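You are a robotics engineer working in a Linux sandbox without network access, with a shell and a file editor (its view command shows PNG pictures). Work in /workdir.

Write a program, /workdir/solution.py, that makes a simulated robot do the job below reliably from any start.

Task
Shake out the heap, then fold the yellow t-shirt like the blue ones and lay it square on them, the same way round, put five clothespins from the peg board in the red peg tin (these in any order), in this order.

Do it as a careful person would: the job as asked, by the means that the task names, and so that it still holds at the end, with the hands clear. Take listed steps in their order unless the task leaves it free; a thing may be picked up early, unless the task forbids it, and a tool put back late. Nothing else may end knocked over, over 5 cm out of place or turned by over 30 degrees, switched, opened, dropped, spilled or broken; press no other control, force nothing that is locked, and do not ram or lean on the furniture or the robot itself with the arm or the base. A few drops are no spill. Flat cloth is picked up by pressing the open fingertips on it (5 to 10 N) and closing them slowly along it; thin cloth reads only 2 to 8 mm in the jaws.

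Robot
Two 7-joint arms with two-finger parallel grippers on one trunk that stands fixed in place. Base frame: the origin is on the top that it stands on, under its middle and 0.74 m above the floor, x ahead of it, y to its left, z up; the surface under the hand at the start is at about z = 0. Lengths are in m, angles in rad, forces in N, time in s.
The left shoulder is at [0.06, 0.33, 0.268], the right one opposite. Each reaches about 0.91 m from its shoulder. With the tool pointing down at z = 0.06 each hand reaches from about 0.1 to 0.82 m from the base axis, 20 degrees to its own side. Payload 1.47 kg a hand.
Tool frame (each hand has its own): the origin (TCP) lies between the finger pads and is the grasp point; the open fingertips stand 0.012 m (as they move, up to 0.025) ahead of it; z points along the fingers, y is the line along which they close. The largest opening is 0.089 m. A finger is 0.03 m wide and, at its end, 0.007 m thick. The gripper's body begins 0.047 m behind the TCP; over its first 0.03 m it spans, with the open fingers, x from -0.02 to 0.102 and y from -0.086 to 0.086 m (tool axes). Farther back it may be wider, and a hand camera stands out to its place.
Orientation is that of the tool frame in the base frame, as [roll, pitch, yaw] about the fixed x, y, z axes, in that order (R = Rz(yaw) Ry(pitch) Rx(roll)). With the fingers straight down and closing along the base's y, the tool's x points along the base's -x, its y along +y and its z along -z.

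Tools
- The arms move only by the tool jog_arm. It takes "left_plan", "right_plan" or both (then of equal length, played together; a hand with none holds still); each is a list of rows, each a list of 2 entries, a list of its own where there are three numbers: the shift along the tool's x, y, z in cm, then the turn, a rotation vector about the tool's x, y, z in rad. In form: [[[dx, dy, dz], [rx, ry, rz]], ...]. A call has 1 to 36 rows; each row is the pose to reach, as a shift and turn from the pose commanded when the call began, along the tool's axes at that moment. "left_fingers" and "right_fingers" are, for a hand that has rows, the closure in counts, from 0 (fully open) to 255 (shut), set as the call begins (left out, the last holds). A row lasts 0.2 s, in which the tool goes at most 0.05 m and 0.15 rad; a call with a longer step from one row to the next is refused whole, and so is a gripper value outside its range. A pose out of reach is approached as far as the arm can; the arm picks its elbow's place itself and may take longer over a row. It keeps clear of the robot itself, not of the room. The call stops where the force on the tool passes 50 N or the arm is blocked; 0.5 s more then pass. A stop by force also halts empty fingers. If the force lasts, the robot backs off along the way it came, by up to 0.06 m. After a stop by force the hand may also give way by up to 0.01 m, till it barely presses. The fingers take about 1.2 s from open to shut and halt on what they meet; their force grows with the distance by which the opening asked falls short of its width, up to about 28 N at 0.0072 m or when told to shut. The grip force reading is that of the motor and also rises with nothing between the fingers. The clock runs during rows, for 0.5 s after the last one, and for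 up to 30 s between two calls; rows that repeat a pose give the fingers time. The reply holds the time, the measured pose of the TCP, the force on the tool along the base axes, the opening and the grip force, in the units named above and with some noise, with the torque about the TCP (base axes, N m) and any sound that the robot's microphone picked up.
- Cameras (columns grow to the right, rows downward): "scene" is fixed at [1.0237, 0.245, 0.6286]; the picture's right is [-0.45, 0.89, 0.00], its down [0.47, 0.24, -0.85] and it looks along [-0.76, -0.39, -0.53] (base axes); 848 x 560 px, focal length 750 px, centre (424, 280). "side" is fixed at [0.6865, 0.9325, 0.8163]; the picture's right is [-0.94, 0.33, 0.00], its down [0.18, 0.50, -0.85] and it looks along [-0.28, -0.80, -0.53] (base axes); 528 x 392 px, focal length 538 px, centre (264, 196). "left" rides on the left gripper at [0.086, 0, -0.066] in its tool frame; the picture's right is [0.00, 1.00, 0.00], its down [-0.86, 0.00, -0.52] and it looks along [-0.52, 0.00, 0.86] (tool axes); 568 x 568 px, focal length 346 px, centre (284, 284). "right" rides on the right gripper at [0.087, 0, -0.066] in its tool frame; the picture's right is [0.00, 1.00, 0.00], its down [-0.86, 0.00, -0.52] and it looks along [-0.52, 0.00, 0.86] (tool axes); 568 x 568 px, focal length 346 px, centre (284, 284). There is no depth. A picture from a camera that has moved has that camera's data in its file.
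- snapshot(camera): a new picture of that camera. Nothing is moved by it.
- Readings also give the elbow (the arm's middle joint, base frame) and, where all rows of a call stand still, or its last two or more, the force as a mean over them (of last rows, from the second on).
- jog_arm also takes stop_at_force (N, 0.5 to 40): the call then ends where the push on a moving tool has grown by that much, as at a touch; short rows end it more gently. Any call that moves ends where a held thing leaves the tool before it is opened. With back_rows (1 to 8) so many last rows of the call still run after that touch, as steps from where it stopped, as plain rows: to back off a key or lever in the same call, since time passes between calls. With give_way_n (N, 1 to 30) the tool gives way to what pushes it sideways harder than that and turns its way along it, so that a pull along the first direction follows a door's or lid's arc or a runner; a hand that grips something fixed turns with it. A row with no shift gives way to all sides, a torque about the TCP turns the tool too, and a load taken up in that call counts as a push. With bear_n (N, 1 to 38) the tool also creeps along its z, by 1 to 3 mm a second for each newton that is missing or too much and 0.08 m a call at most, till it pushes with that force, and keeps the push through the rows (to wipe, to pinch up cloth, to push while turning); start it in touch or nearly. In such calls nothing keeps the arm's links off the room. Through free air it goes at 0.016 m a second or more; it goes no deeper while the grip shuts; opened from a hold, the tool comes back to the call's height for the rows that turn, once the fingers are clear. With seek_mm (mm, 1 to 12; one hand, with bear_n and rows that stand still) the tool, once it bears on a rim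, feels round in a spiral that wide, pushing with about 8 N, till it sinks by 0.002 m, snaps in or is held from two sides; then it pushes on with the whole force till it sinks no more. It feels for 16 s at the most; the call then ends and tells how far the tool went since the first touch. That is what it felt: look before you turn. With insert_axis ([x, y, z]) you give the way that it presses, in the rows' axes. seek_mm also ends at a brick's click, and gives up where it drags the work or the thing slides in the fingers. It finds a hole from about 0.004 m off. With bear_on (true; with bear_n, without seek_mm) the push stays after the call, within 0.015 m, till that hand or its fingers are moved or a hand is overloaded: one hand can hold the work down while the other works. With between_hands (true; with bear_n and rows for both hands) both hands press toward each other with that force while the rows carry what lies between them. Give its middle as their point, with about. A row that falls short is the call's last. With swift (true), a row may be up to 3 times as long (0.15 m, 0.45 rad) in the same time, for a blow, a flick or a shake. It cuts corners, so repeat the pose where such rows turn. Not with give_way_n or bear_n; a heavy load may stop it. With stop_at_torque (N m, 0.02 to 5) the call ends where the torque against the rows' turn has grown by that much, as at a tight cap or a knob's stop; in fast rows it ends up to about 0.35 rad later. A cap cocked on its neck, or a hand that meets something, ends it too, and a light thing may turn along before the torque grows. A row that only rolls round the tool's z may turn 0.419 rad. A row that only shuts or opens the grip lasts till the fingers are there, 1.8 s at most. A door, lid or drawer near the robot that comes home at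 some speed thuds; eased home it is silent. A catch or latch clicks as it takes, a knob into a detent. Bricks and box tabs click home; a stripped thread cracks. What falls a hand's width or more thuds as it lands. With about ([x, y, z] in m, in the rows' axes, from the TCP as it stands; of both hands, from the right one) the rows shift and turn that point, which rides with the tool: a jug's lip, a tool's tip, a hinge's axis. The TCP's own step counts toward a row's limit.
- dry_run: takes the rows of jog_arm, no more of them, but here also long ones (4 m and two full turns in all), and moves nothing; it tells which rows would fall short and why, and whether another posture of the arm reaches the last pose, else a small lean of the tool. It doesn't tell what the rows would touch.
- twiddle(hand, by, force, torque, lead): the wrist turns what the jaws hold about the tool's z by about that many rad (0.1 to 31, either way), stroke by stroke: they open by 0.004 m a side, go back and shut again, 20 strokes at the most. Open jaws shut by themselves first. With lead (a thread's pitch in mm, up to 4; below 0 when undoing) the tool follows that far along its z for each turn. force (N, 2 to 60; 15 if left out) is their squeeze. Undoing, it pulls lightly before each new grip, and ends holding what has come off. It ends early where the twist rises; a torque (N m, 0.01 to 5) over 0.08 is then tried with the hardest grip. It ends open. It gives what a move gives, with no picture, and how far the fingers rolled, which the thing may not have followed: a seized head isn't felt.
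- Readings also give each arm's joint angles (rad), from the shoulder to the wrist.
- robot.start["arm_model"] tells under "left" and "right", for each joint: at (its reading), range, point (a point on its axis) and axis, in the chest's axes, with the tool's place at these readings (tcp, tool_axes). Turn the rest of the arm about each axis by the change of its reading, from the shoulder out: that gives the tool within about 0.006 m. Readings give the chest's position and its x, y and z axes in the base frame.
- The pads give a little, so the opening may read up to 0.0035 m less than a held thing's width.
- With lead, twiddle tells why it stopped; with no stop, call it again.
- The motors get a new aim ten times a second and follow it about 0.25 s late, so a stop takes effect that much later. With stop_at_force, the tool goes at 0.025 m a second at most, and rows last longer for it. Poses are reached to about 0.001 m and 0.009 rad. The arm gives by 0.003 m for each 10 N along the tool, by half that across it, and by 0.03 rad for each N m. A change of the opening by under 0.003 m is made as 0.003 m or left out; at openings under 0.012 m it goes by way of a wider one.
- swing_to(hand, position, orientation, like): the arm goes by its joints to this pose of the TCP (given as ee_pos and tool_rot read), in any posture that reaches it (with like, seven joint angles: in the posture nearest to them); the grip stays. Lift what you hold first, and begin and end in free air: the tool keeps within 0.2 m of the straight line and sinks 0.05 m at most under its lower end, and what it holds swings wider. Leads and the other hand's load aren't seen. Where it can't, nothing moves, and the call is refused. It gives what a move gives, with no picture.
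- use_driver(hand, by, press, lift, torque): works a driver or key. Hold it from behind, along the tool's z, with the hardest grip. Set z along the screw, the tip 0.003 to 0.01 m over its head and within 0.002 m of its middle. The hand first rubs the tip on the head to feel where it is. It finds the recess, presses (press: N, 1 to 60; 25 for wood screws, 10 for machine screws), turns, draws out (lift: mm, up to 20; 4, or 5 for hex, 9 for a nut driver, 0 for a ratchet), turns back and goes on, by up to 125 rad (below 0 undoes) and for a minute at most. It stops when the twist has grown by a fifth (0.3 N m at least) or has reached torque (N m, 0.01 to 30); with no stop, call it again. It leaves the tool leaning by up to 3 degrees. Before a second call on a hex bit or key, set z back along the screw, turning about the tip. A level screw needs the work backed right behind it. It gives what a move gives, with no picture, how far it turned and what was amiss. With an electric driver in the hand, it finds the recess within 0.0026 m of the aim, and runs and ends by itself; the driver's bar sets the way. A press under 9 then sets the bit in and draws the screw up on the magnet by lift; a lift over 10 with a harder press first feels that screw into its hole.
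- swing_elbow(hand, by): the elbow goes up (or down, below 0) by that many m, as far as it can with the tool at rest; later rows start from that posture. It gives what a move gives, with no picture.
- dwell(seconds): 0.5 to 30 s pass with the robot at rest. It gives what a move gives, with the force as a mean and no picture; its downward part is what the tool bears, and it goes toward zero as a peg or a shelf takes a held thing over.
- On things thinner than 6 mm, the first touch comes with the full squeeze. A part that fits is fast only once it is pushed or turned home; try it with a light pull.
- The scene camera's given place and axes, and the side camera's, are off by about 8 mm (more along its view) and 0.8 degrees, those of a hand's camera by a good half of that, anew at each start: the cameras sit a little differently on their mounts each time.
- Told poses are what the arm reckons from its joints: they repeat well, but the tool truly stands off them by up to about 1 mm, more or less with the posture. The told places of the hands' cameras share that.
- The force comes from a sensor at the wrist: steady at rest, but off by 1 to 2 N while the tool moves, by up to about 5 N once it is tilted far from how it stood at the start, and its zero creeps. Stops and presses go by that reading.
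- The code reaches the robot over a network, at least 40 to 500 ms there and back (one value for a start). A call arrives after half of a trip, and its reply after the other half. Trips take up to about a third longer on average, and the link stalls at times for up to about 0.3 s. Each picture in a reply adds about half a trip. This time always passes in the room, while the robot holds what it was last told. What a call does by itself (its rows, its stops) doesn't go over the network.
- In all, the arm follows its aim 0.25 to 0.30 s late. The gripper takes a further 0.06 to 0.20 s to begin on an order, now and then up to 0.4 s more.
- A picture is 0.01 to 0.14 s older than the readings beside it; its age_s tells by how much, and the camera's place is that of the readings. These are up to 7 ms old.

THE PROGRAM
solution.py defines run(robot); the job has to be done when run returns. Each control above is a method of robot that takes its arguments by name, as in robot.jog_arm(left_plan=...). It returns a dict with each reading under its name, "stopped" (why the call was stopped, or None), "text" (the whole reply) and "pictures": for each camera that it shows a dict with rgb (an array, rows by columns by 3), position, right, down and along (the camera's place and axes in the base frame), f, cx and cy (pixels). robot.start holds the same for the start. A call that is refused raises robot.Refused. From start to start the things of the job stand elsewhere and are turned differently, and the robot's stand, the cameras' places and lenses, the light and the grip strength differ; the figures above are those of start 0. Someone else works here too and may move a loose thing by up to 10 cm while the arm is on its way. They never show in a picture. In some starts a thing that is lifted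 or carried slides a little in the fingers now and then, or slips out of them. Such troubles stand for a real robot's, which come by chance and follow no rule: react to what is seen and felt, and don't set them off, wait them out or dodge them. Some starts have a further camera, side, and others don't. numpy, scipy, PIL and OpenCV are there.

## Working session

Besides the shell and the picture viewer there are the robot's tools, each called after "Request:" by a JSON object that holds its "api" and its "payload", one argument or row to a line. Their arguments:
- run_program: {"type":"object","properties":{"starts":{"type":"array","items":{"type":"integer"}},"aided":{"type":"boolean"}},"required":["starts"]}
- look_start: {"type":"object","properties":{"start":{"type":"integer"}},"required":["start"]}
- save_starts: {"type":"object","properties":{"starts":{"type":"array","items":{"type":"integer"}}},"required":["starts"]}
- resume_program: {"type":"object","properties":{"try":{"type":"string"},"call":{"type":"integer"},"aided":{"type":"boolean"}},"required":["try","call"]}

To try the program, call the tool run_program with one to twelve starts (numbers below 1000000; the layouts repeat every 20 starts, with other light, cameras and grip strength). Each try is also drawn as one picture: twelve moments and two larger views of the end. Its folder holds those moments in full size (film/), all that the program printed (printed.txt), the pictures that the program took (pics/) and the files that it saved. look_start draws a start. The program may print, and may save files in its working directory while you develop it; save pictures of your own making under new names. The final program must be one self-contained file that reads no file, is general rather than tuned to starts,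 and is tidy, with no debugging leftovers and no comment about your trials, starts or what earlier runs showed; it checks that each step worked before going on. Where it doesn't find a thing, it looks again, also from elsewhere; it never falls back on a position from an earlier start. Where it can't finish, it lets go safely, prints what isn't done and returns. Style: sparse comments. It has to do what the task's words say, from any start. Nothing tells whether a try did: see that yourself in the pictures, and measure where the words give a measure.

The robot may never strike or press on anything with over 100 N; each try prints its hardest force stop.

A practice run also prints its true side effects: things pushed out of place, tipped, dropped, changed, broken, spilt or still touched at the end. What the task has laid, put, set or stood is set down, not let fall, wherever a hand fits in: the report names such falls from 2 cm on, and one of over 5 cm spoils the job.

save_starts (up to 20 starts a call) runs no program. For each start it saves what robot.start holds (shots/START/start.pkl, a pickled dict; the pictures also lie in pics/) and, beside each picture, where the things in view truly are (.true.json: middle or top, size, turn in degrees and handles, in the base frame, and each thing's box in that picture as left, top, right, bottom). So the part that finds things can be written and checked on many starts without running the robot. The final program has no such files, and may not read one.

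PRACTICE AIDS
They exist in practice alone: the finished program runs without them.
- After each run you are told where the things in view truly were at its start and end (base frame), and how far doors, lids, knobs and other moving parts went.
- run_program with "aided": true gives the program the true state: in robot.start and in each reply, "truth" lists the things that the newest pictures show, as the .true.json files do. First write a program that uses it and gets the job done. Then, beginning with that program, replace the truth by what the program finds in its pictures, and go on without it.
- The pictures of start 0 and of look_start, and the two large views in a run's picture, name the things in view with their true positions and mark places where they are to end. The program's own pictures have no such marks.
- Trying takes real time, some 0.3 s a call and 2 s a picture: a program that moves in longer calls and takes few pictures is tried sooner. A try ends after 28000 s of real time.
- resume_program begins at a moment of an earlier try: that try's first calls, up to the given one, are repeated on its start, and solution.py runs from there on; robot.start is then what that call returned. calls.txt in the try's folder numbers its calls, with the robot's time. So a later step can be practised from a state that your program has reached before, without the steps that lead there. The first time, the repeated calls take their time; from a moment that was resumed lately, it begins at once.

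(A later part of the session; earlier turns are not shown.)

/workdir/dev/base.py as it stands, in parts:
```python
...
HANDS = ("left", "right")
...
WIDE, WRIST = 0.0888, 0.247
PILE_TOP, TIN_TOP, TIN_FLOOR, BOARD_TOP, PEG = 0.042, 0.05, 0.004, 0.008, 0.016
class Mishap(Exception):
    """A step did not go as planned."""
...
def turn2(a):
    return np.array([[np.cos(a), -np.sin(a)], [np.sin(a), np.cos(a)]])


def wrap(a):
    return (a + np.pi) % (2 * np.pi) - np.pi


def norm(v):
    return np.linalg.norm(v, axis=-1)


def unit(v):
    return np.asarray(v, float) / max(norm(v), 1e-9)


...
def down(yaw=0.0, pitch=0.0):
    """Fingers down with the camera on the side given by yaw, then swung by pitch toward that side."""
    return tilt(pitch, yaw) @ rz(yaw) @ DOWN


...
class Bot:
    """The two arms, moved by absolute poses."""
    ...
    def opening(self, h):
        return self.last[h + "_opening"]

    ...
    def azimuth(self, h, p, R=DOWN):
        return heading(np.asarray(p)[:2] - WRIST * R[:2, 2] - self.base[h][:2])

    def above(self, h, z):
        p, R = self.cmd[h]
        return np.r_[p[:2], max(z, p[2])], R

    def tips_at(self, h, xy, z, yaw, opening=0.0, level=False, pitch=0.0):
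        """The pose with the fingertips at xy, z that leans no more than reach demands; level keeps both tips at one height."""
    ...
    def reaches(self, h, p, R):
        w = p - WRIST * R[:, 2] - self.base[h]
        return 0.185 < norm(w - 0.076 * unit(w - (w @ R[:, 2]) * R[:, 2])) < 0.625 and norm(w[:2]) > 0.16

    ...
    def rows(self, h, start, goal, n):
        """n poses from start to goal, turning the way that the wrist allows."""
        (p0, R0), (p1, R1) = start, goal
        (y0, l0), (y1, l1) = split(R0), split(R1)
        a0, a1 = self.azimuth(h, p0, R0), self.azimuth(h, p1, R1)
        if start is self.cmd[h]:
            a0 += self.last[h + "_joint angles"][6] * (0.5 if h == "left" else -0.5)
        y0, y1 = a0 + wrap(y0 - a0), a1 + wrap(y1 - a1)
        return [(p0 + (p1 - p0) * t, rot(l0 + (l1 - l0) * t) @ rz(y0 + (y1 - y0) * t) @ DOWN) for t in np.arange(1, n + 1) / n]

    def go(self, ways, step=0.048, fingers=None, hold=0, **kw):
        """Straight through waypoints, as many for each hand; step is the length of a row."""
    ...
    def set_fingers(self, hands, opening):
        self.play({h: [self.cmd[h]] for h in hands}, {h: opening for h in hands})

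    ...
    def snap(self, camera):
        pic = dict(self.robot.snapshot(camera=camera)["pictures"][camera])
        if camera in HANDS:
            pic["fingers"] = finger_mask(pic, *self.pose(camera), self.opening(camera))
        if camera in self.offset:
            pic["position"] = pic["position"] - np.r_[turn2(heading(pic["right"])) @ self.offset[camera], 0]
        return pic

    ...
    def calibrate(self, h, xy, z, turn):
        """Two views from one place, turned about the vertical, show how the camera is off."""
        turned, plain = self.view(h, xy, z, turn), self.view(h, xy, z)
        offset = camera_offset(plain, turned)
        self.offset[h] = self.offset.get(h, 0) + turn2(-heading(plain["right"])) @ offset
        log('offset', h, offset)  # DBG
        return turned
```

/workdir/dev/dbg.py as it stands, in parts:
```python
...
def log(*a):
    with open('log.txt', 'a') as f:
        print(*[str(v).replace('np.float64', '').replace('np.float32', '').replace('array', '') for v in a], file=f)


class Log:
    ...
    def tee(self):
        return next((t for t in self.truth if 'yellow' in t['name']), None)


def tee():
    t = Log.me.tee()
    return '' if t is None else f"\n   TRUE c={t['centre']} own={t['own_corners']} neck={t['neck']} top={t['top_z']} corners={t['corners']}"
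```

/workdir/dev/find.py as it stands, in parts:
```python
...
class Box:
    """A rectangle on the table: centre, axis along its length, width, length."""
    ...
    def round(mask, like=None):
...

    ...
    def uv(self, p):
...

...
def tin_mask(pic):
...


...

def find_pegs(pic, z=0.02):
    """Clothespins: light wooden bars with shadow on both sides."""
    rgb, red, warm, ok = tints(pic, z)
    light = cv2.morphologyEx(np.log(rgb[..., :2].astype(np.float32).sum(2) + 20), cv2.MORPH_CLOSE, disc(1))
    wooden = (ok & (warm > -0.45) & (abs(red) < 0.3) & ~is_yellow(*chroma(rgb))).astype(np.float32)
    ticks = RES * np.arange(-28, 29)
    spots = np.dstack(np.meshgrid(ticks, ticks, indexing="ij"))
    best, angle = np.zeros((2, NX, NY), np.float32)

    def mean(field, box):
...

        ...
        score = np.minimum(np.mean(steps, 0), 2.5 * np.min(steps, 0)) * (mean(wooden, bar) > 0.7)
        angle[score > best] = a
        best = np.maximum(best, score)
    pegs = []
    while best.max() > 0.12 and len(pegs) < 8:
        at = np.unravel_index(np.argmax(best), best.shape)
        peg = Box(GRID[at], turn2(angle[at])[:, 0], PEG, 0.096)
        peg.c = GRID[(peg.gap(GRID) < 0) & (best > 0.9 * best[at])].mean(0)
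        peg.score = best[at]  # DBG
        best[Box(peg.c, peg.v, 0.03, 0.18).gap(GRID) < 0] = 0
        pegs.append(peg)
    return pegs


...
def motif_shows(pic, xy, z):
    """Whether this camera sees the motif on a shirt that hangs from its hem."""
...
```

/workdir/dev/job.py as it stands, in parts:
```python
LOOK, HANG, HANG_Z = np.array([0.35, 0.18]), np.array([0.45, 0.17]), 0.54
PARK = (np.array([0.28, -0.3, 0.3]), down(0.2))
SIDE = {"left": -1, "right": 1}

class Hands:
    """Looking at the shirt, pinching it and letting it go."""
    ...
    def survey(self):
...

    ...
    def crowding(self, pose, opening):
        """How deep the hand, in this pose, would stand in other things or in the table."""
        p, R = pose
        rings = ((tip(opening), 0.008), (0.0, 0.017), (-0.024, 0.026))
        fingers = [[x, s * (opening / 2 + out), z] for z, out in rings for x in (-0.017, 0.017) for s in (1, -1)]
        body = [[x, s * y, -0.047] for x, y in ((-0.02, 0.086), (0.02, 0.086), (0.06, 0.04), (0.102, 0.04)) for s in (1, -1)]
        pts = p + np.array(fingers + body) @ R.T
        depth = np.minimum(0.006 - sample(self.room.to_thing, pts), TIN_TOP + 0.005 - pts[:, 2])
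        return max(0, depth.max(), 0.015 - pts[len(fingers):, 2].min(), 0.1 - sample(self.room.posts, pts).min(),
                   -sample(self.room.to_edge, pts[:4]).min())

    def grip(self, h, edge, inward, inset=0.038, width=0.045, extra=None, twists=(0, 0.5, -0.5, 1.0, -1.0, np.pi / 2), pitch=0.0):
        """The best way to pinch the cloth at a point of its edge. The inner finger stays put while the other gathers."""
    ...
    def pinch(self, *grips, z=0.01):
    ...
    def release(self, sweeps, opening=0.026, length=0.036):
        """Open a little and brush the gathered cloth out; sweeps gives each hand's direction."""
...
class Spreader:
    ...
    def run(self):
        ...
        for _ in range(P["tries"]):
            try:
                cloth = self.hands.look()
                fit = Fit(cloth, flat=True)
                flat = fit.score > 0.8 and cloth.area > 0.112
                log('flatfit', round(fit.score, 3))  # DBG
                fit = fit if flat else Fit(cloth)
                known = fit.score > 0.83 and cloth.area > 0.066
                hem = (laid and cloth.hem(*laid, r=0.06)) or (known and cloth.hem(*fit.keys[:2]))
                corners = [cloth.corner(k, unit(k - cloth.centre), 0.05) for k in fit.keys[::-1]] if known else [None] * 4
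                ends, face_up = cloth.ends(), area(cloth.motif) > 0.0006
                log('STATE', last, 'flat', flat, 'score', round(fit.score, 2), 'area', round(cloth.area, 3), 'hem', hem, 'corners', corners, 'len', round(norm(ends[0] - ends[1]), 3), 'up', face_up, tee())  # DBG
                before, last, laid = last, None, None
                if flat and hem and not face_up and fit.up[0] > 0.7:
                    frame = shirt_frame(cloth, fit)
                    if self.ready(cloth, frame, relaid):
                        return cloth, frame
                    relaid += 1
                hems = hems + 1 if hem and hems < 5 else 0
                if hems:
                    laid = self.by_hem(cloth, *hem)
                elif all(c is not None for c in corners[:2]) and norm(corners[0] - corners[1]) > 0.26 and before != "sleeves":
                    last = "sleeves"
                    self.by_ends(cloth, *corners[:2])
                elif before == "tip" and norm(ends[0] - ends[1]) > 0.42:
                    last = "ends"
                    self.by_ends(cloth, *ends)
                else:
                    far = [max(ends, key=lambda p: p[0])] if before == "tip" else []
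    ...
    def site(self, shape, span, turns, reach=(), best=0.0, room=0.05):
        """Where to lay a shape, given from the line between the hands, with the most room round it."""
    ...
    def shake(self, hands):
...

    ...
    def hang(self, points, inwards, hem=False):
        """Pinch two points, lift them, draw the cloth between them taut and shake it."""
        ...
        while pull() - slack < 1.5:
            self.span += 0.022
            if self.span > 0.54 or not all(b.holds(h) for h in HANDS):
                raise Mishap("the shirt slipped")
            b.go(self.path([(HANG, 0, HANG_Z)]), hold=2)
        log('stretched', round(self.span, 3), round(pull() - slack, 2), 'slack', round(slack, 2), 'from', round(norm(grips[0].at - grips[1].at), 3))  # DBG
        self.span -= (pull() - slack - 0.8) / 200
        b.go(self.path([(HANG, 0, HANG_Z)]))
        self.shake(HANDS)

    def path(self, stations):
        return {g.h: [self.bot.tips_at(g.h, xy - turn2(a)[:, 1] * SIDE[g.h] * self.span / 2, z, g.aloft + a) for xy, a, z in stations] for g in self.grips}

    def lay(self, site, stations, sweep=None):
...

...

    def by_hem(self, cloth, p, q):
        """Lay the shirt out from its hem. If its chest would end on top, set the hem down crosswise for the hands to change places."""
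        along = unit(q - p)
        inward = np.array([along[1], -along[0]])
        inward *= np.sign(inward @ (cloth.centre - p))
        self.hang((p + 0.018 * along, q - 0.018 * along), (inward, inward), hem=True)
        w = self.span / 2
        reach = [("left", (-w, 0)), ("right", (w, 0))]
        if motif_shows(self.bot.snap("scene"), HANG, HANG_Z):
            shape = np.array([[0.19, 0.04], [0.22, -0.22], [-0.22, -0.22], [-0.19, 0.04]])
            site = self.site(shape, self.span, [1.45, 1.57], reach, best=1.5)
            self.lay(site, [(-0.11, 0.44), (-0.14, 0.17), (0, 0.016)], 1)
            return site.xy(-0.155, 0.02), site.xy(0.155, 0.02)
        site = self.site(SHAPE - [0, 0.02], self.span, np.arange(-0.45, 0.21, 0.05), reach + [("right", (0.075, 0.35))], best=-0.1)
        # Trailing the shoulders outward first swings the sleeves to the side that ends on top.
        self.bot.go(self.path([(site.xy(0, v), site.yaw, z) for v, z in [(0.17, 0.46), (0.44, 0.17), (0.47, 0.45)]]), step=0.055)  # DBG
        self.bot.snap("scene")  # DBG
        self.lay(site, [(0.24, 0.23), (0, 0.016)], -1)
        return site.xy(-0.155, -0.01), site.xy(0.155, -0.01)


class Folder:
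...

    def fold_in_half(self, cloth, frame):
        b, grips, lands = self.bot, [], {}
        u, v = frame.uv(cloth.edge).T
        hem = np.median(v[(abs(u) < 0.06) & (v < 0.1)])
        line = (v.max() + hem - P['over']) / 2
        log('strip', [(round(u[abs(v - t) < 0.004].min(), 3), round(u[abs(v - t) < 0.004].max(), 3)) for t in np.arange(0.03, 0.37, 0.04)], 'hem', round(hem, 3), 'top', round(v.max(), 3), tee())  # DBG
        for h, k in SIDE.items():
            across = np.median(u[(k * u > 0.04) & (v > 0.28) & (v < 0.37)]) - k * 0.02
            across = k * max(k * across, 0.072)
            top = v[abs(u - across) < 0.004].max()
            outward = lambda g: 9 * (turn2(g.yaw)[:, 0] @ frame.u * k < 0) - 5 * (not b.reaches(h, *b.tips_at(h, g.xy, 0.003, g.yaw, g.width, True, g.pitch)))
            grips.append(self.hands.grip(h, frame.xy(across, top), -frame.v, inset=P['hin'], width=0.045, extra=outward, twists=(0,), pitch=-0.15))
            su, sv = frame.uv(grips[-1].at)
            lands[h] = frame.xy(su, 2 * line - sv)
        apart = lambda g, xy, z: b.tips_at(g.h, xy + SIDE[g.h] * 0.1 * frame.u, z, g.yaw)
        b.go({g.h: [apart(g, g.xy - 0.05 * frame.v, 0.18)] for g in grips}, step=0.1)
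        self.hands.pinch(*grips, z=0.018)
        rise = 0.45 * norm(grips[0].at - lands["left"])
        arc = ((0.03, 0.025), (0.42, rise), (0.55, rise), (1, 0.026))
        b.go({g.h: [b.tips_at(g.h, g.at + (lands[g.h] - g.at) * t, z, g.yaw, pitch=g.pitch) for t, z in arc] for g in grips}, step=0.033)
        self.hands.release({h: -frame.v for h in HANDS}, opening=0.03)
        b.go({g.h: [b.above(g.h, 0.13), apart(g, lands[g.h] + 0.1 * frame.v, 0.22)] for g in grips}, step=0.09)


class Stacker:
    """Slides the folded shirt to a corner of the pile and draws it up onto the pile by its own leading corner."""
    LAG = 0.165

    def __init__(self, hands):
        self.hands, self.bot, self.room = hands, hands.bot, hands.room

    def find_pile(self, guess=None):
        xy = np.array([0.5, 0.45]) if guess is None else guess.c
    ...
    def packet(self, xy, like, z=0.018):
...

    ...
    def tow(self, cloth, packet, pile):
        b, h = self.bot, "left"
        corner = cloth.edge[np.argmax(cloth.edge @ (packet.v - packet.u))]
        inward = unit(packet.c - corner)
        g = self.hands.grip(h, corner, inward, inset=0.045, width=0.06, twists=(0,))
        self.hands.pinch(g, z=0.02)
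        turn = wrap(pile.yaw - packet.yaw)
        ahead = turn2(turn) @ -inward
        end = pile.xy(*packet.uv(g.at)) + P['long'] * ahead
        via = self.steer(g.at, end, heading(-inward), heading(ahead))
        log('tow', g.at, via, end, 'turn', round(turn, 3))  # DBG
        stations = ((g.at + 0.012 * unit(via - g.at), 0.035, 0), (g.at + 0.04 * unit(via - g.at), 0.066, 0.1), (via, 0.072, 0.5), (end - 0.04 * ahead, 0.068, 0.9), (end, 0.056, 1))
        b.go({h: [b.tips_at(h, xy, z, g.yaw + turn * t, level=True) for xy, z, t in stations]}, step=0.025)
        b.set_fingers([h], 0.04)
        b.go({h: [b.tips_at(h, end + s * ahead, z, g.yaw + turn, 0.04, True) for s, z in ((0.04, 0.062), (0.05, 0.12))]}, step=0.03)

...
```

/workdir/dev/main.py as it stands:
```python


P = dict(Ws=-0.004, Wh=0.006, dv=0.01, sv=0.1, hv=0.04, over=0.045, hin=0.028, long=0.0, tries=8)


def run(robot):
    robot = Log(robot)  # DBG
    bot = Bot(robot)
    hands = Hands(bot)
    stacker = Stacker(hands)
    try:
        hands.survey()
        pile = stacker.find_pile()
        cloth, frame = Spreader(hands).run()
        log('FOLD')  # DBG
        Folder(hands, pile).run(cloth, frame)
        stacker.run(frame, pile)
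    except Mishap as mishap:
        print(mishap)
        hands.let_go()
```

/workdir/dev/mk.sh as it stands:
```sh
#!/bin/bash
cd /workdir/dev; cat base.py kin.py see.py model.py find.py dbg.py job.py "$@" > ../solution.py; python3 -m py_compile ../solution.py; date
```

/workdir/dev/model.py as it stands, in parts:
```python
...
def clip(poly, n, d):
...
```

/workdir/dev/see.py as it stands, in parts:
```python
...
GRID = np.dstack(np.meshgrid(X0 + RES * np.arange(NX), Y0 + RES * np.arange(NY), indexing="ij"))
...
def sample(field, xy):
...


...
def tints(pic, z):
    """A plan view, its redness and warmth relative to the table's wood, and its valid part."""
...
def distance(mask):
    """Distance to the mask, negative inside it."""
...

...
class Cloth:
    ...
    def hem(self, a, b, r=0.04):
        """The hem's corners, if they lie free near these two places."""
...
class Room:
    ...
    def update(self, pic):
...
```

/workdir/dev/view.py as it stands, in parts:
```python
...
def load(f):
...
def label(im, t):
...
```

View /workdir/tmp/a.png

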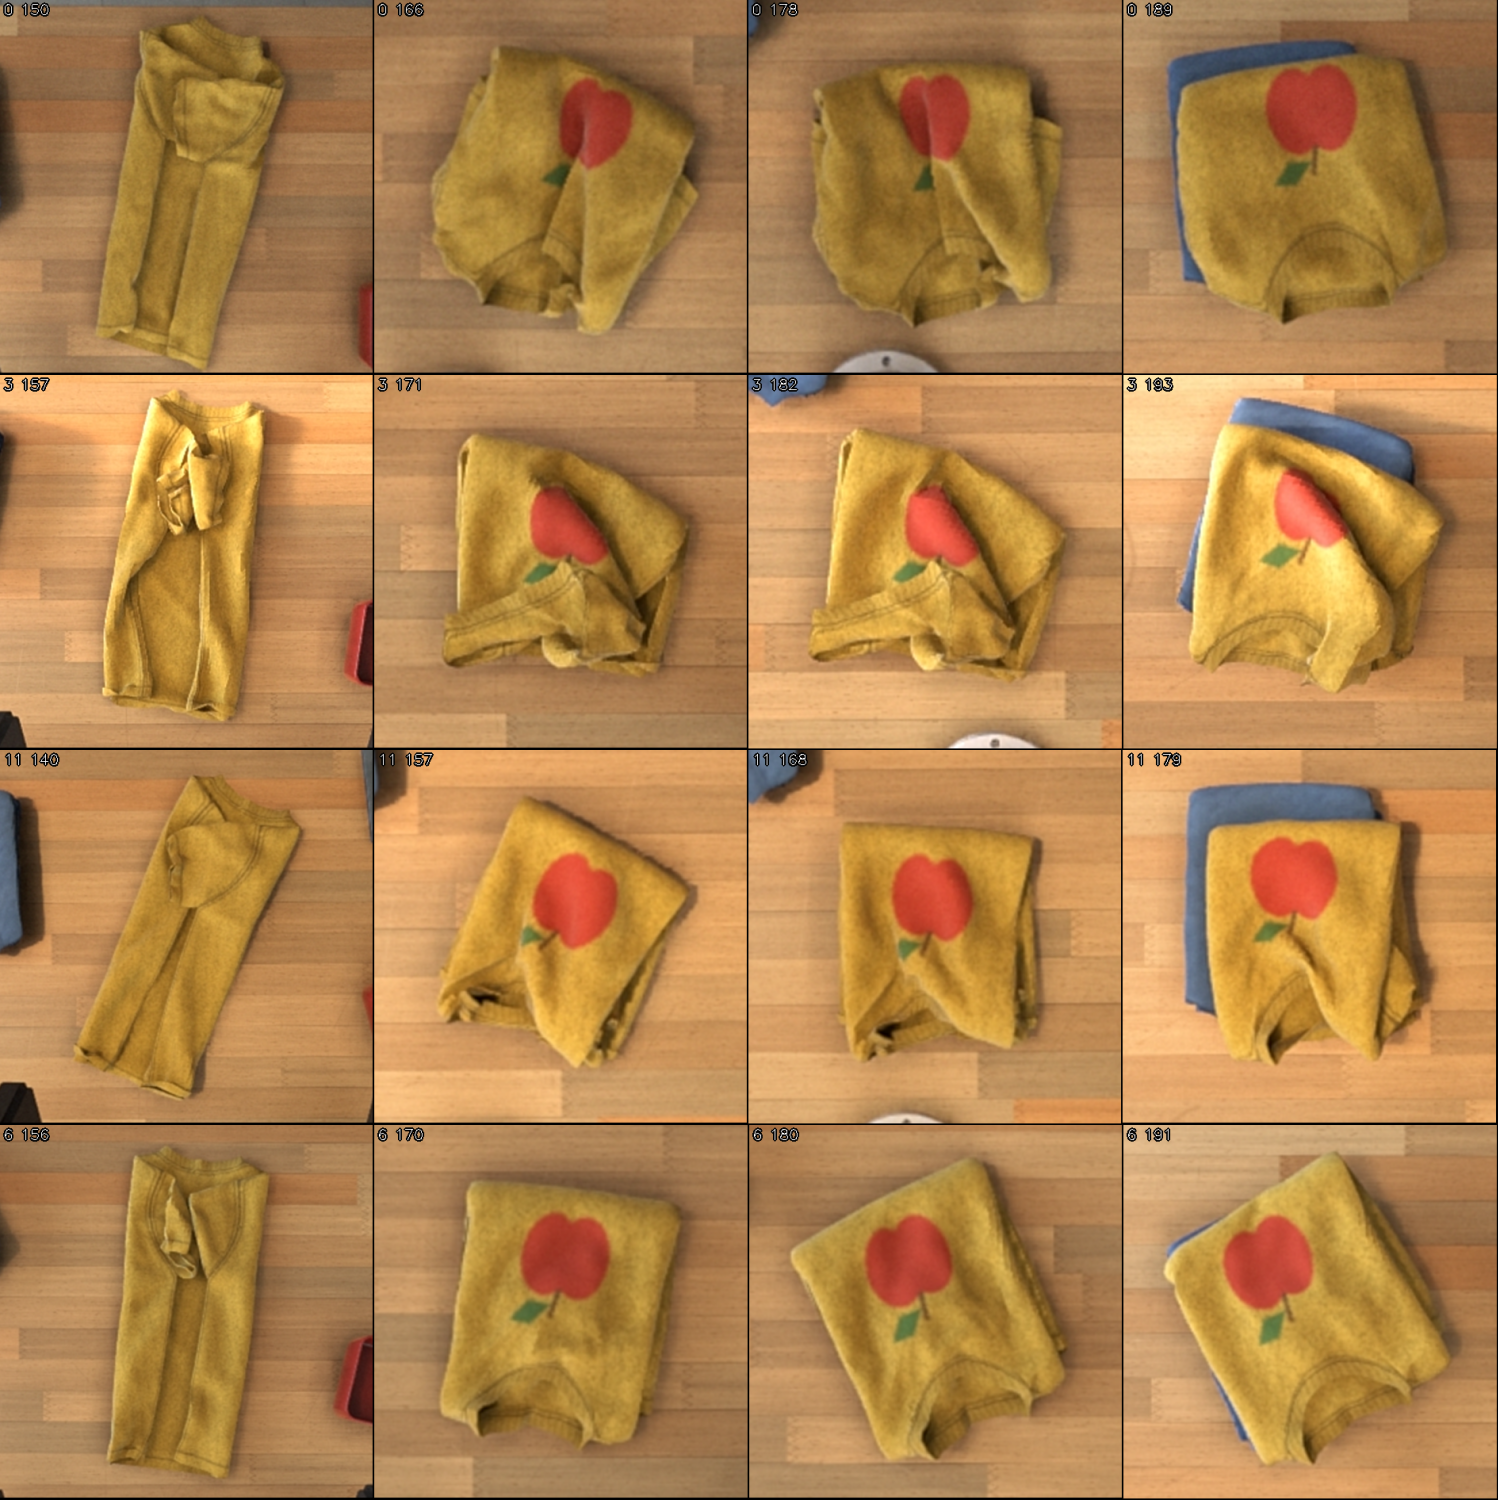

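```bash
cd /workdir/dev && python3 - <<'EOF'
s=open('base.py').read()
s=s.replace('''        p, R = self.cmd[h]
        return np.r_[p[:2], max(z, p[2])], R
''','''        """The present pose raised to z, and drawn in if the arm is too short for that."""
        p, R = self.cmd[h]
        if p[2] >= z:
            return p, R
        places = [np.r_[p[:2] + d * unit(self.base[h][:2] - p[:2]), z] for d in np.arange(0, 0.1, 0.01)]
        return next((q for q in places if self.reaches(h, q, R)), places[0]), R
''')
s=s.replace('''        y0, y1 = a0 + wrap(y0 - a0), a1 + wrap(y1 - a1)
''','''        y0 = a0 + wrap(y0 - a0)
        y1 = y0 + wrap(y1 - y0) if abs(wrap(y1 - y0)) < 0.35 else a1 + wrap(y1 - a1)
''')
open('base.py','w').write(s)

s=open('job.py').read()
s=s.replace('''                hem = (laid and cloth.hem(*laid, r=0.06)) or (known and cloth.hem(*fit.keys[:2]))''',
'''                hem = (laid and not flat and cloth.hem(*laid, r=0.06)) or (known and cloth.hem(*fit.keys[:2]))''')
s=s.replace("laid = self.by_hem(cloth, *hem)","laid = self.by_hem(cloth, *hem, face_up if flat else None)")
s=s.replace("def by_hem(self, cloth, p, q):","def by_hem(self, cloth, p, q, face_up):")
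s=s.replace('''        self.hang((p + 0.018 * along, q - 0.018 * along), (inward, inward), hem=True)
''','''        turned = self.hang((p + 0.018 * along, q - 0.018 * along), (inward, inward), hem=True)
''')
s=s.replace('''        if motif_shows(self.bot.snap("scene"), HANG, HANG_Z):''','''        if motif_shows(self.bot.snap("scene"), HANG, HANG_Z) if face_up is None else face_up == ((turn2(turned) @ inward)[0] > 0):''')
s=s.replace('''        self.shake(HANDS)

    def path''','''        self.shake(HANDS)
        return -a0

    def path''')
s=s.replace('''        self.bot.go(self.path([(site.xy(0, v), site.yaw, z) for v, z in [(0.17, 0.46), (0.44, 0.17), (0.47, 0.45)]]), step=0.055)  # DBG
        self.bot.snap("scene")  # DBG
        self.lay(site, [(0.24, 0.23), (0, 0.016)], -1)''','''        self.lay(site, [(0.17, 0.46), (0.44, 0.17), (0.47, 0.45), (0.24, 0.23), (0, 0.016)], -1)''')
s=s.replace("0.1 - sample(self.room.posts, pts).min()","0.08 - sample(self.room.posts, pts).min()")
a=s.index('    def fold_in_half('); b=s.index('class Stacker:')
s=s[:a]+'''    def fold_in_half(self, cloth, frame):
        b, grips, ways = self.bot, [], {}
        u, v = frame.uv(cloth.edge).T
        log('strip', [(round(u[abs(v - t) < 0.004].min(), 3), round(u[abs(v - t) < 0.004].max(), 3)) for t in np.arange(0.03, 0.37, 0.04)], tee())  # DBG
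        ends = [frame.xy(np.mean([np.median(u[(abs(v - t) < 0.05) & (k * u > 0.03)]) for k in (1, -1)]), t) for t in (0.08, 0.32)]
        strip = Box(ends[0], ends[1] - ends[0], 0, 0)
        u, v = strip.uv(cloth.edge).T
        collar = np.percentile(v[(abs(u) < 0.07) & (v > 0.2)], 90)
        line = collar - P['top']
        shoulder = lambda across: v[abs(u - across) < 0.005].max(initial=0)
        half = next((w for w in np.arange(0.074, 0.06, -0.003) if min(shoulder(k * (w + 0.008)) for k in (1, -1)) > collar - 0.04), 0.06)
        log('half', round(half, 3), 'collar', round(collar, 3), 'hem', round(v.min(), 3), 'shoulders', [round(shoulder(k * half), 3) for k in (-1, 1)])  # DBG
        for h, k in SIDE.items():
            inward = turn2(-k * P['slant']) @ -strip.v
            outward = lambda g: 9 * (turn2(g.yaw)[:, 0] @ strip.u * k < 0) - 4 * max(0, abs(g.yaw - b.azimuth(h, g.xy)) - 2.3)
            edge = strip.xy(k * half, np.clip(shoulder(k * half), collar - 0.035, collar))
            grips.append(self.hands.grip(h, edge, inward, inset=P['hin'], width=0.045, extra=outward, twists=(0,), pitch=-0.2))
        apart = lambda h, xy, z, yaw: b.tips_at(h, xy + SIDE[h] * 0.1 * strip.u, z, yaw)
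        b.go({g.h: [apart(g.h, g.xy - 0.05 * strip.v, 0.18, g.yaw)] for g in grips}, step=0.1)
        self.hands.pinch(*grips, z=0.014)
        for g in grips:
            su, sv = strip.uv(g.at)
            land, rise = strip.xy(su + SIDE[g.h] * P['wide'], 2 * line - sv), 0.9 * (sv - line)
            az = b.azimuth(g.h, land - 0.04 * strip.v)
            g.land, g.end = land, np.clip(g.yaw + 2 * SIDE[g.h] * P['slant'], az - 2.9, az + 2.9)
            ways[g.h] = [b.tips_at(g.h, g.at + (land - g.at) * t, z, g.yaw + (g.end - g.yaw) * t, pitch=g.pitch) for t, z in ((0.03, 0.025), (0.42, rise), (0.55, rise), (1, 0.026))]
        b.go(ways, step=0.033)
        self.hands.release({h: unit(P['fan'] * k * strip.u - strip.v) for h, k in SIDE.items()}, opening=0.03)
        b.go({g.h: [b.above(g.h, 0.13), apart(g.h, g.land + 0.1 * strip.v, 0.22, g.end)] for g in grips}, step=0.09)


'''+s[b:]
s=s.replace('''        turn = wrap(pile.yaw - packet.yaw)
        ahead = turn2(turn) @ -inward
        end = pile.xy(*packet.uv(g.at)) + P['long'] * ahead
''','''        turn = wrap(pile.yaw - packet.yaw) + P['turn']
        ahead = turn2(turn) @ -inward
        end = pile.xy(*packet.uv(g.at) + P['lead'])
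''')
open('job.py','w').write(s)
m=open('main.py').read()
m=m.replace("P = dict(Ws=-0.004, Wh=0.006, dv=0.01, sv=0.1, hv=0.04, over=0.045, hin=0.028, long=0.0, tries=8)",
"P = dict(Ws=-0.001, Wh=0.007, dv=0.01, sv=0.1, hv=0.04, top=0.234, hin=0.028, slant=0.15, wide=0.004, fan=0.25, turn=-0.065, lead=[-0.005, 0.011], tries=12)")
open('main.py','w').write(m)
EOF
cat > peg.py <<'EOF'


class Pegger:
    """Puts the clothespins in the tin with the right hand."""
    PLACES = ((0.58, -0.22), (0.58, -0.02), (0.36, -0.06), (0.38, -0.32), (0.58, -0.38), (0.42, 0.12))
    # Across the tin, turn, height: three side by side, then two on top of them.
    SLOTS = ((-0.015, 0, 0.001), (0.015, 0, 0.001), (0, 0, 0.014), (-0.015, 0.4, 0.017), (0.015, 0.4, 0.017))

    def __init__(self, hands):
        self.bot, self.room = hands.bot, hands.room
        self.tin, self.pegs, self.placed = None, [], 0

    def run(self):
        b = self.bot
        b.go({"left": [b.above("left", 0.2), REST]}, step=0.1)
        b.calibrate("right", self.PLACES[0], 0.36, np.pi / 2)
        for _ in range(12):
            try:
                self.find_tin()
                if self.placed == len(self.SLOTS):
                    break
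                if not self.pegs:
                    self.find_pegs()
                if not self.pegs:
                    break
                self.put(self.pick(self.pegs.pop(0)))
                self.placed += 1
            except Mishap as mishap:
                log('MISHAP', mishap)  # DBG
                self.pegs = []
                self.recover()
        if self.placed < len(self.SLOTS):
            raise Mishap(f"only {self.placed} clothespins are known to be in the tin")

    def view(self, xy, z):
        pic = self.bot.view("right", xy, z)
        self.room.update(pic)
        return pic

    def find_tin(self):
        places = ([self.tin.c] if self.tin else []) + list(self.PLACES[2:] + self.PLACES[:2])
        for _ in range(10):
            xy = places.pop(0)
            pic = self.view(xy, 0.36)
            self.tin, mask = find_tin(pic), tin_mask(pic)[0]
            if self.tin and norm(self.tin.c - xy) < 0.035:
                log('peg tin', self.tin.c, round(np.degrees(self.tin.yaw), 1), round(self.tin.w, 3), round(self.tin.l, 3), true('red peg tin'))  # DBG
                return
            places = ([GRID[mask].mean(0)] if mask.any() else []) + places + [xy]
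        raise Mishap("the tin was not found")

    def find_pegs(self):
        for xy in self.PLACES:
            found = [p for p in find_pegs(self.view(xy, 0.36)) if self.tin.gap(p.c) > 0]
            log('peg seen', [(p.c, round(np.degrees(p.yaw)), round(p.score, 2), p.floor) for p in found])  # DBG
            self.pegs = sorted((p for p in found if p.floor > 0), key=lambda p: norm(p.c - self.tin.c))
            if self.pegs:
                return

    def pose(self, xy, z, yaw):
        az = self.bot.azimuth("right", xy)
        return self.bot.tips_at("right", xy, z, az + wrap(2 * (yaw - az)) / 2, PEG, True)

    def lower(self, xy, z, yaw):
        """Go down gently; gives how far short of z something stopped the hand."""
        b = self.bot
        goal = self.pose(xy, z, yaw)
        b.go({"right": [goal]}, step=0.005, stop_at_force=5)
        return b.pose("right")[0][2] - goal[0][2]

    def pick(self, peg):
        b, h = self.bot, "right"
        b.go({h: [b.above(h, 0.13), self.pose(peg.c, 0.12, peg.yaw)]}, step=0.1, fingers={h: WIDE}, hold=1)
        near = [p for p in find_pegs(b.snap(h)) if norm(p.c - peg.c) < 0.022]
        if not near:
            raise Mishap("the clothespin is gone from its place")
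        peg = near[0]
        log('peg pick', peg.c, round(np.degrees(peg.yaw)), round(peg.score, 2), peg.floor, true('clothespin', peg.c))  # DBG
        b.go({h: [self.pose(peg.c, 0.07, peg.yaw), self.pose(peg.c, peg.floor + 0.022, peg.yaw)]}, step=0.025, fingers={h: 0.036})
        if self.lower(peg.c, peg.floor + 0.003, peg.yaw) > 0.006:
            raise Mishap("a finger met something beside the clothespin")
        b.set_fingers([h], 0)
        if not 0.008 < b.opening(h) < 0.021:
            raise Mishap("the grip missed the clothespin")
        return peg

    def put(self, peg):
        b, h = self.bot, "right"
        across, turn, height = self.SLOTS[self.placed]
        way = [self.pose(peg.c, 0.036, peg.yaw)]
        for _ in range(3):
            yaw = self.tin.yaw % np.pi + turn
            xy = self.tin.c + across * turn2(yaw)[:, 1]
            b.go({h: way + [self.pose(xy, TIN_TOP + 0.012, yaw)]} if len(way) == 0 else {h: way + self.route(peg, xy, yaw)}, hold=1)
            if tin_lies_at(b.snap(h), self.tin):
                short = self.lower(xy, TIN_FLOOR + height + 0.003, yaw)
                log('peg put', self.placed, 'short', round(short, 4), 'opening', b.opening(h))  # DBG
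                if short < 0.022 - height * 0.7:
                    break
            self.find_tin()
            way = []
        else:
            raise Mishap("the clothespin would not go into the tin")
        if b.opening(h) < 0.008:
            raise Mishap("the clothespin slipped")
        b.set_fingers([h], b.opening(h) + 0.009)
        b.go({h: [b.above(h, 0.11)]}, step=0.025)

    def route(self, peg, xy, yaw):
        """Low over the table, and higher only where something stands."""
        n = int(norm(xy - peg.c) / 0.02) + 2
        t = np.linspace(0, 1, n)
        path = peg.c + t[:, None] * (xy - peg.c)
        labels = ndi.label(self.room.taken)[0]
        tall = distance(self.room.taken & (labels != sample(labels, peg.c)) & (self.tin.gap(GRID) > 0.02))
        z = np.where(sample(tall, path) < 0.06, 0.085, np.where(self.tin.gap(path) < 0.08, TIN_TOP + 0.012, 0.036))
        z[-1] = TIN_TOP + 0.012
        az = self.bot.azimuth("right", peg.c)
        start, az = az + wrap(2 * (peg.yaw - az)) / 2, self.bot.azimuth("right", xy)
        end = az + wrap(2 * (yaw - az)) / 2
        return [self.bot.tips_at("right", p, zz, start + (end - start) * s, PEG, True) for p, zz, s in zip(path, z, t)]

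    def recover(self):
        b, h = self.bot, "right"
        if b.asked[h] == 0 and b.opening(h) > 0.008:
            b.go({h: [(np.r_[b.cmd[h][0][:2], 0.028], b.cmd[h][1])]}, step=0.005, stop_at_force=5)
        if b.asked[h] == 0:
            b.set_fingers([h], max(b.opening(h) + 0.009, 0.025))
        b.go({h: [b.above(h, 0.14)]})
EOF
python3 - <<'EOF'
s=open('/workdir/dev/find.py').read()
s=s.replace('''def find_pegs(pic, z=0.02):''','''def tin_lies_at(pic, tin):
    _, red, _, ok = tints(pic, TIN_TOP)
    gap = tin.gap(GRID)
    inside, around = (np.mean(red[ok & (abs(gap - d) < 0.004)] > 0.3) for d in (-0.009, 0.011))
    log('peg check', round(inside, 2), round(around, 2))  # DBG
    return inside > 0.75 and around < 0.2


def find_pegs(pic, z=0.02):''')
s=s.replace('''        peg.score = best[at]  # DBG
''','''        peg.score = best[at]  # DBG
        peg.floor = BOARD_TOP * (np.median(warm[abs(peg.gap(GRID) - 0.008) < 0.003]) < -0.35)
''')
open('/workdir/dev/find.py','w').write(s)
s=open('/workdir/dev/job.py').read()
s=s.replace('''PARK = (np.array([0.28, -0.3, 0.3]), down(0.2))
''','''PARK, REST = (np.array([0.28, -0.3, 0.3]), down(0.2)), (np.array([0.3, 0.33, 0.32]), down())
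''')
open('/workdir/dev/job.py','w').write(s)
open('/workdir/dev/dbg.py','a').write('''def true(name, near=(0, 0)):
    ts = [t for t in Log.me.truth if t['name'] == name]
    if not ts:
        return ''
    t = min(ts, key=lambda t: norm(np.array(t.get('centre', t.get('top', [9, 9]))[:2]) - near))
    return f"TRUE {t.get('centre')} {t.get('turn_deg', t.get('yaw_deg', ''))}"


''')
open('/workdir/dev/mp.py','w').write('''P = {}


def run(robot):
    robot = Log(robot)  # DBG
    bot = Bot(robot)
    hands = Hands(bot)
    try:
        hands.survey()
        Pegger(hands).run()
        bot.go({"right": [bot.above("right", 0.14), PARK]}, step=0.1)
    except Mishap as mishap:
        print(mishap)
''')
EOF
sed -i 's/job.py "\$@"/job.py peg.py "$@"/' mk.sh; ./mk.sh mp.py; ls ../shots/0/pics | head; python3 -c "
import json;print(json.load(open('/workdir/shots/0/pics/000_scene.true.json')))" | cut -c1-1500
```

```text
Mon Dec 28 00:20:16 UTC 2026
000_left.json
000_left.png
000_left.true.json
000_right.json
000_right.png
000_right.true.json
000_scene.json
000_scene.png
000_scene.true.json
000_side.json
{'time_s': 0.0, 'things': [{'name': 'yellow t-shirt', 'centre': [0.427, 0.139, 0.035], 'corners': [[0.546, 0.146, 0.012], [0.445, 0.246, 0.002], [0.334, 0.141, 0.007], [0.418, 0.036, 0.007]], 'top_z': 0.116, 'own_corners': [[0.383, 0.147, 0.001], [0.433, 0.167, 0.002], [0.543, 0.149, 0.001], [0.387, 0.082, 0.001]], 'lies_open': 0.18, 'neck': [0.457, 0.14, 0.057], 'box': [509, 370, 693, 560]}, {'name': 'clothespin', 'centre': [0.554, -0.382, 0.016], 'size': [0.096, 0.016, 0.016], 'yaw': 0.0, 'tilt': 0, 'foot_top_z': [0.008, 0.024], 'box': [114, 370, 181, 427]}, {'name': 'peg tin', 'top': [0.247, -0.099, 0.004], 'size': [0.144, 0.104], 'yaw': 90.0}, {'name': 'clothespin', 'centre':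 [0.556, -0.335, 0.016], 'size': [0.096, 0.016, 0.016], 'yaw': -174.0, 'tilt': 0, 'foot_top_z': [0.008, 0.024], 'box': [145, 382, 205, 444]}, {'name': 'clothespin', 'centre': [0.541, -0.195, 0.016], 'size': [0.096, 0.016, 0.016], 'yaw': -172.0, 'tilt': 0, 'foot_top_z': [0.008, 0.024], 'box': [252, 409, 304, 477]}, {'name': 'clothespin', 'centre': [0.549, -0.288, 0.016], 'size': [0.096, 0.016, 0.016], 'yaw': 5.0, 'tilt': 0, 'foot_top_z': [0.008, 0.024], 'box': [181, 389, 240, 452]}, {'name': 'clothespin', 'centre': [0.551, -0.241, 0.016], 'size': [0.096, 0.016, 0.016], 'yaw': -179.0, 'tilt': 0, 'foot_top_z': [0.008, 0.024], 'box': [209, 403, 271, 468]}, {'name': 'washing tub', 'centre': [0.304, -0.313, 0.035], 'size': [0.27, 0.17, 0.07], 'yaw': -1.0, 'tilt': 0, 'foot_top_z': [0.0, 0.07], 'box': [201, 2
```

Request:
{"api": "run_program", "payload": {
  "starts": [1],
  "aided": true
}}

```text
start 1: the program ran to its end; ended at 172 s after 98 calls; force stops 0; side effects: none; picture: runs/018_start1/film.png
truly, at the start (base frame, m): yellow t-shirt middle [0.549, 0.137, 0.032], its own corners (two of the hem, then the upper outer ends) [[0.545, 0.216, 0.001], [0.553, 0.144, 0.001], [0.451, 0.087, 0.001], [0.626, 0.192, 0.001]], the middle of its top edge [0.526, 0.052, 0.006], 21% lying open; clothespin middle [0.636, -0.166, 0.016], turned -171.0 degrees; peg tin top [0.337, -0.141, 0.004], turned 96.0 degrees; clothespin middle [0.653, -0.306, 0.016], turned -173.0 degrees; clothespin middle [0.651, -0.353, 0.016], turned 1.0 degrees; clothespin middle [0.647, -0.212, 0.016], turned -178.0 degrees; clothespin middle [0.645, -0.259, 0.016], turned 6.0 degrees; red peg tin middle [0.337, -0.141, 0.025], turned 96.0 degrees
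truly, at the end (base frame, m): yellow t-shirt middle [0.549, 0.137, 0.032], its own corners (two of the hem, then the upper outer ends) [[0.545, 0.216, 0.001], [0.553, 0.144, 0.001], [0.451, 0.087, 0.001], [0.626, 0.192, 0.001]], the middle of its top edge [0.526, 0.052, 0.006], 21% lying open; clothespin middle [0.636, -0.166, 0.016], turned -171.0 degrees; peg tin top [0.337, -0.141, 0.004], turned 96.0 degrees; clothespin middle [0.653, -0.306, 0.016], turned -173.0 degrees; clothespin middle [0.651, -0.353, 0.016], turned 1.0 degrees; clothespin middle [0.647, -0.212, 0.016], turned -178.0 degrees; clothespin middle [0.645, -0.259, 0.016], turned 6.0 degrees; red peg tin middle [0.337, -0.141, 0.025], turned 96.0 degrees; washing tub middle [0.363, -0.327, 0.035], turned -2.0 degrees; peg board middle [0.647, -0.259, 0.004], turned -175.0 degrees; folded blue t-shirt middle [0.536, 0.544, 0.031], turned 111.0 degrees; folded blue t-shirt middle [0.533, 0.551, 0.01], turned 109.0 degrees
only 0 clothespins are known to be in the tin
```

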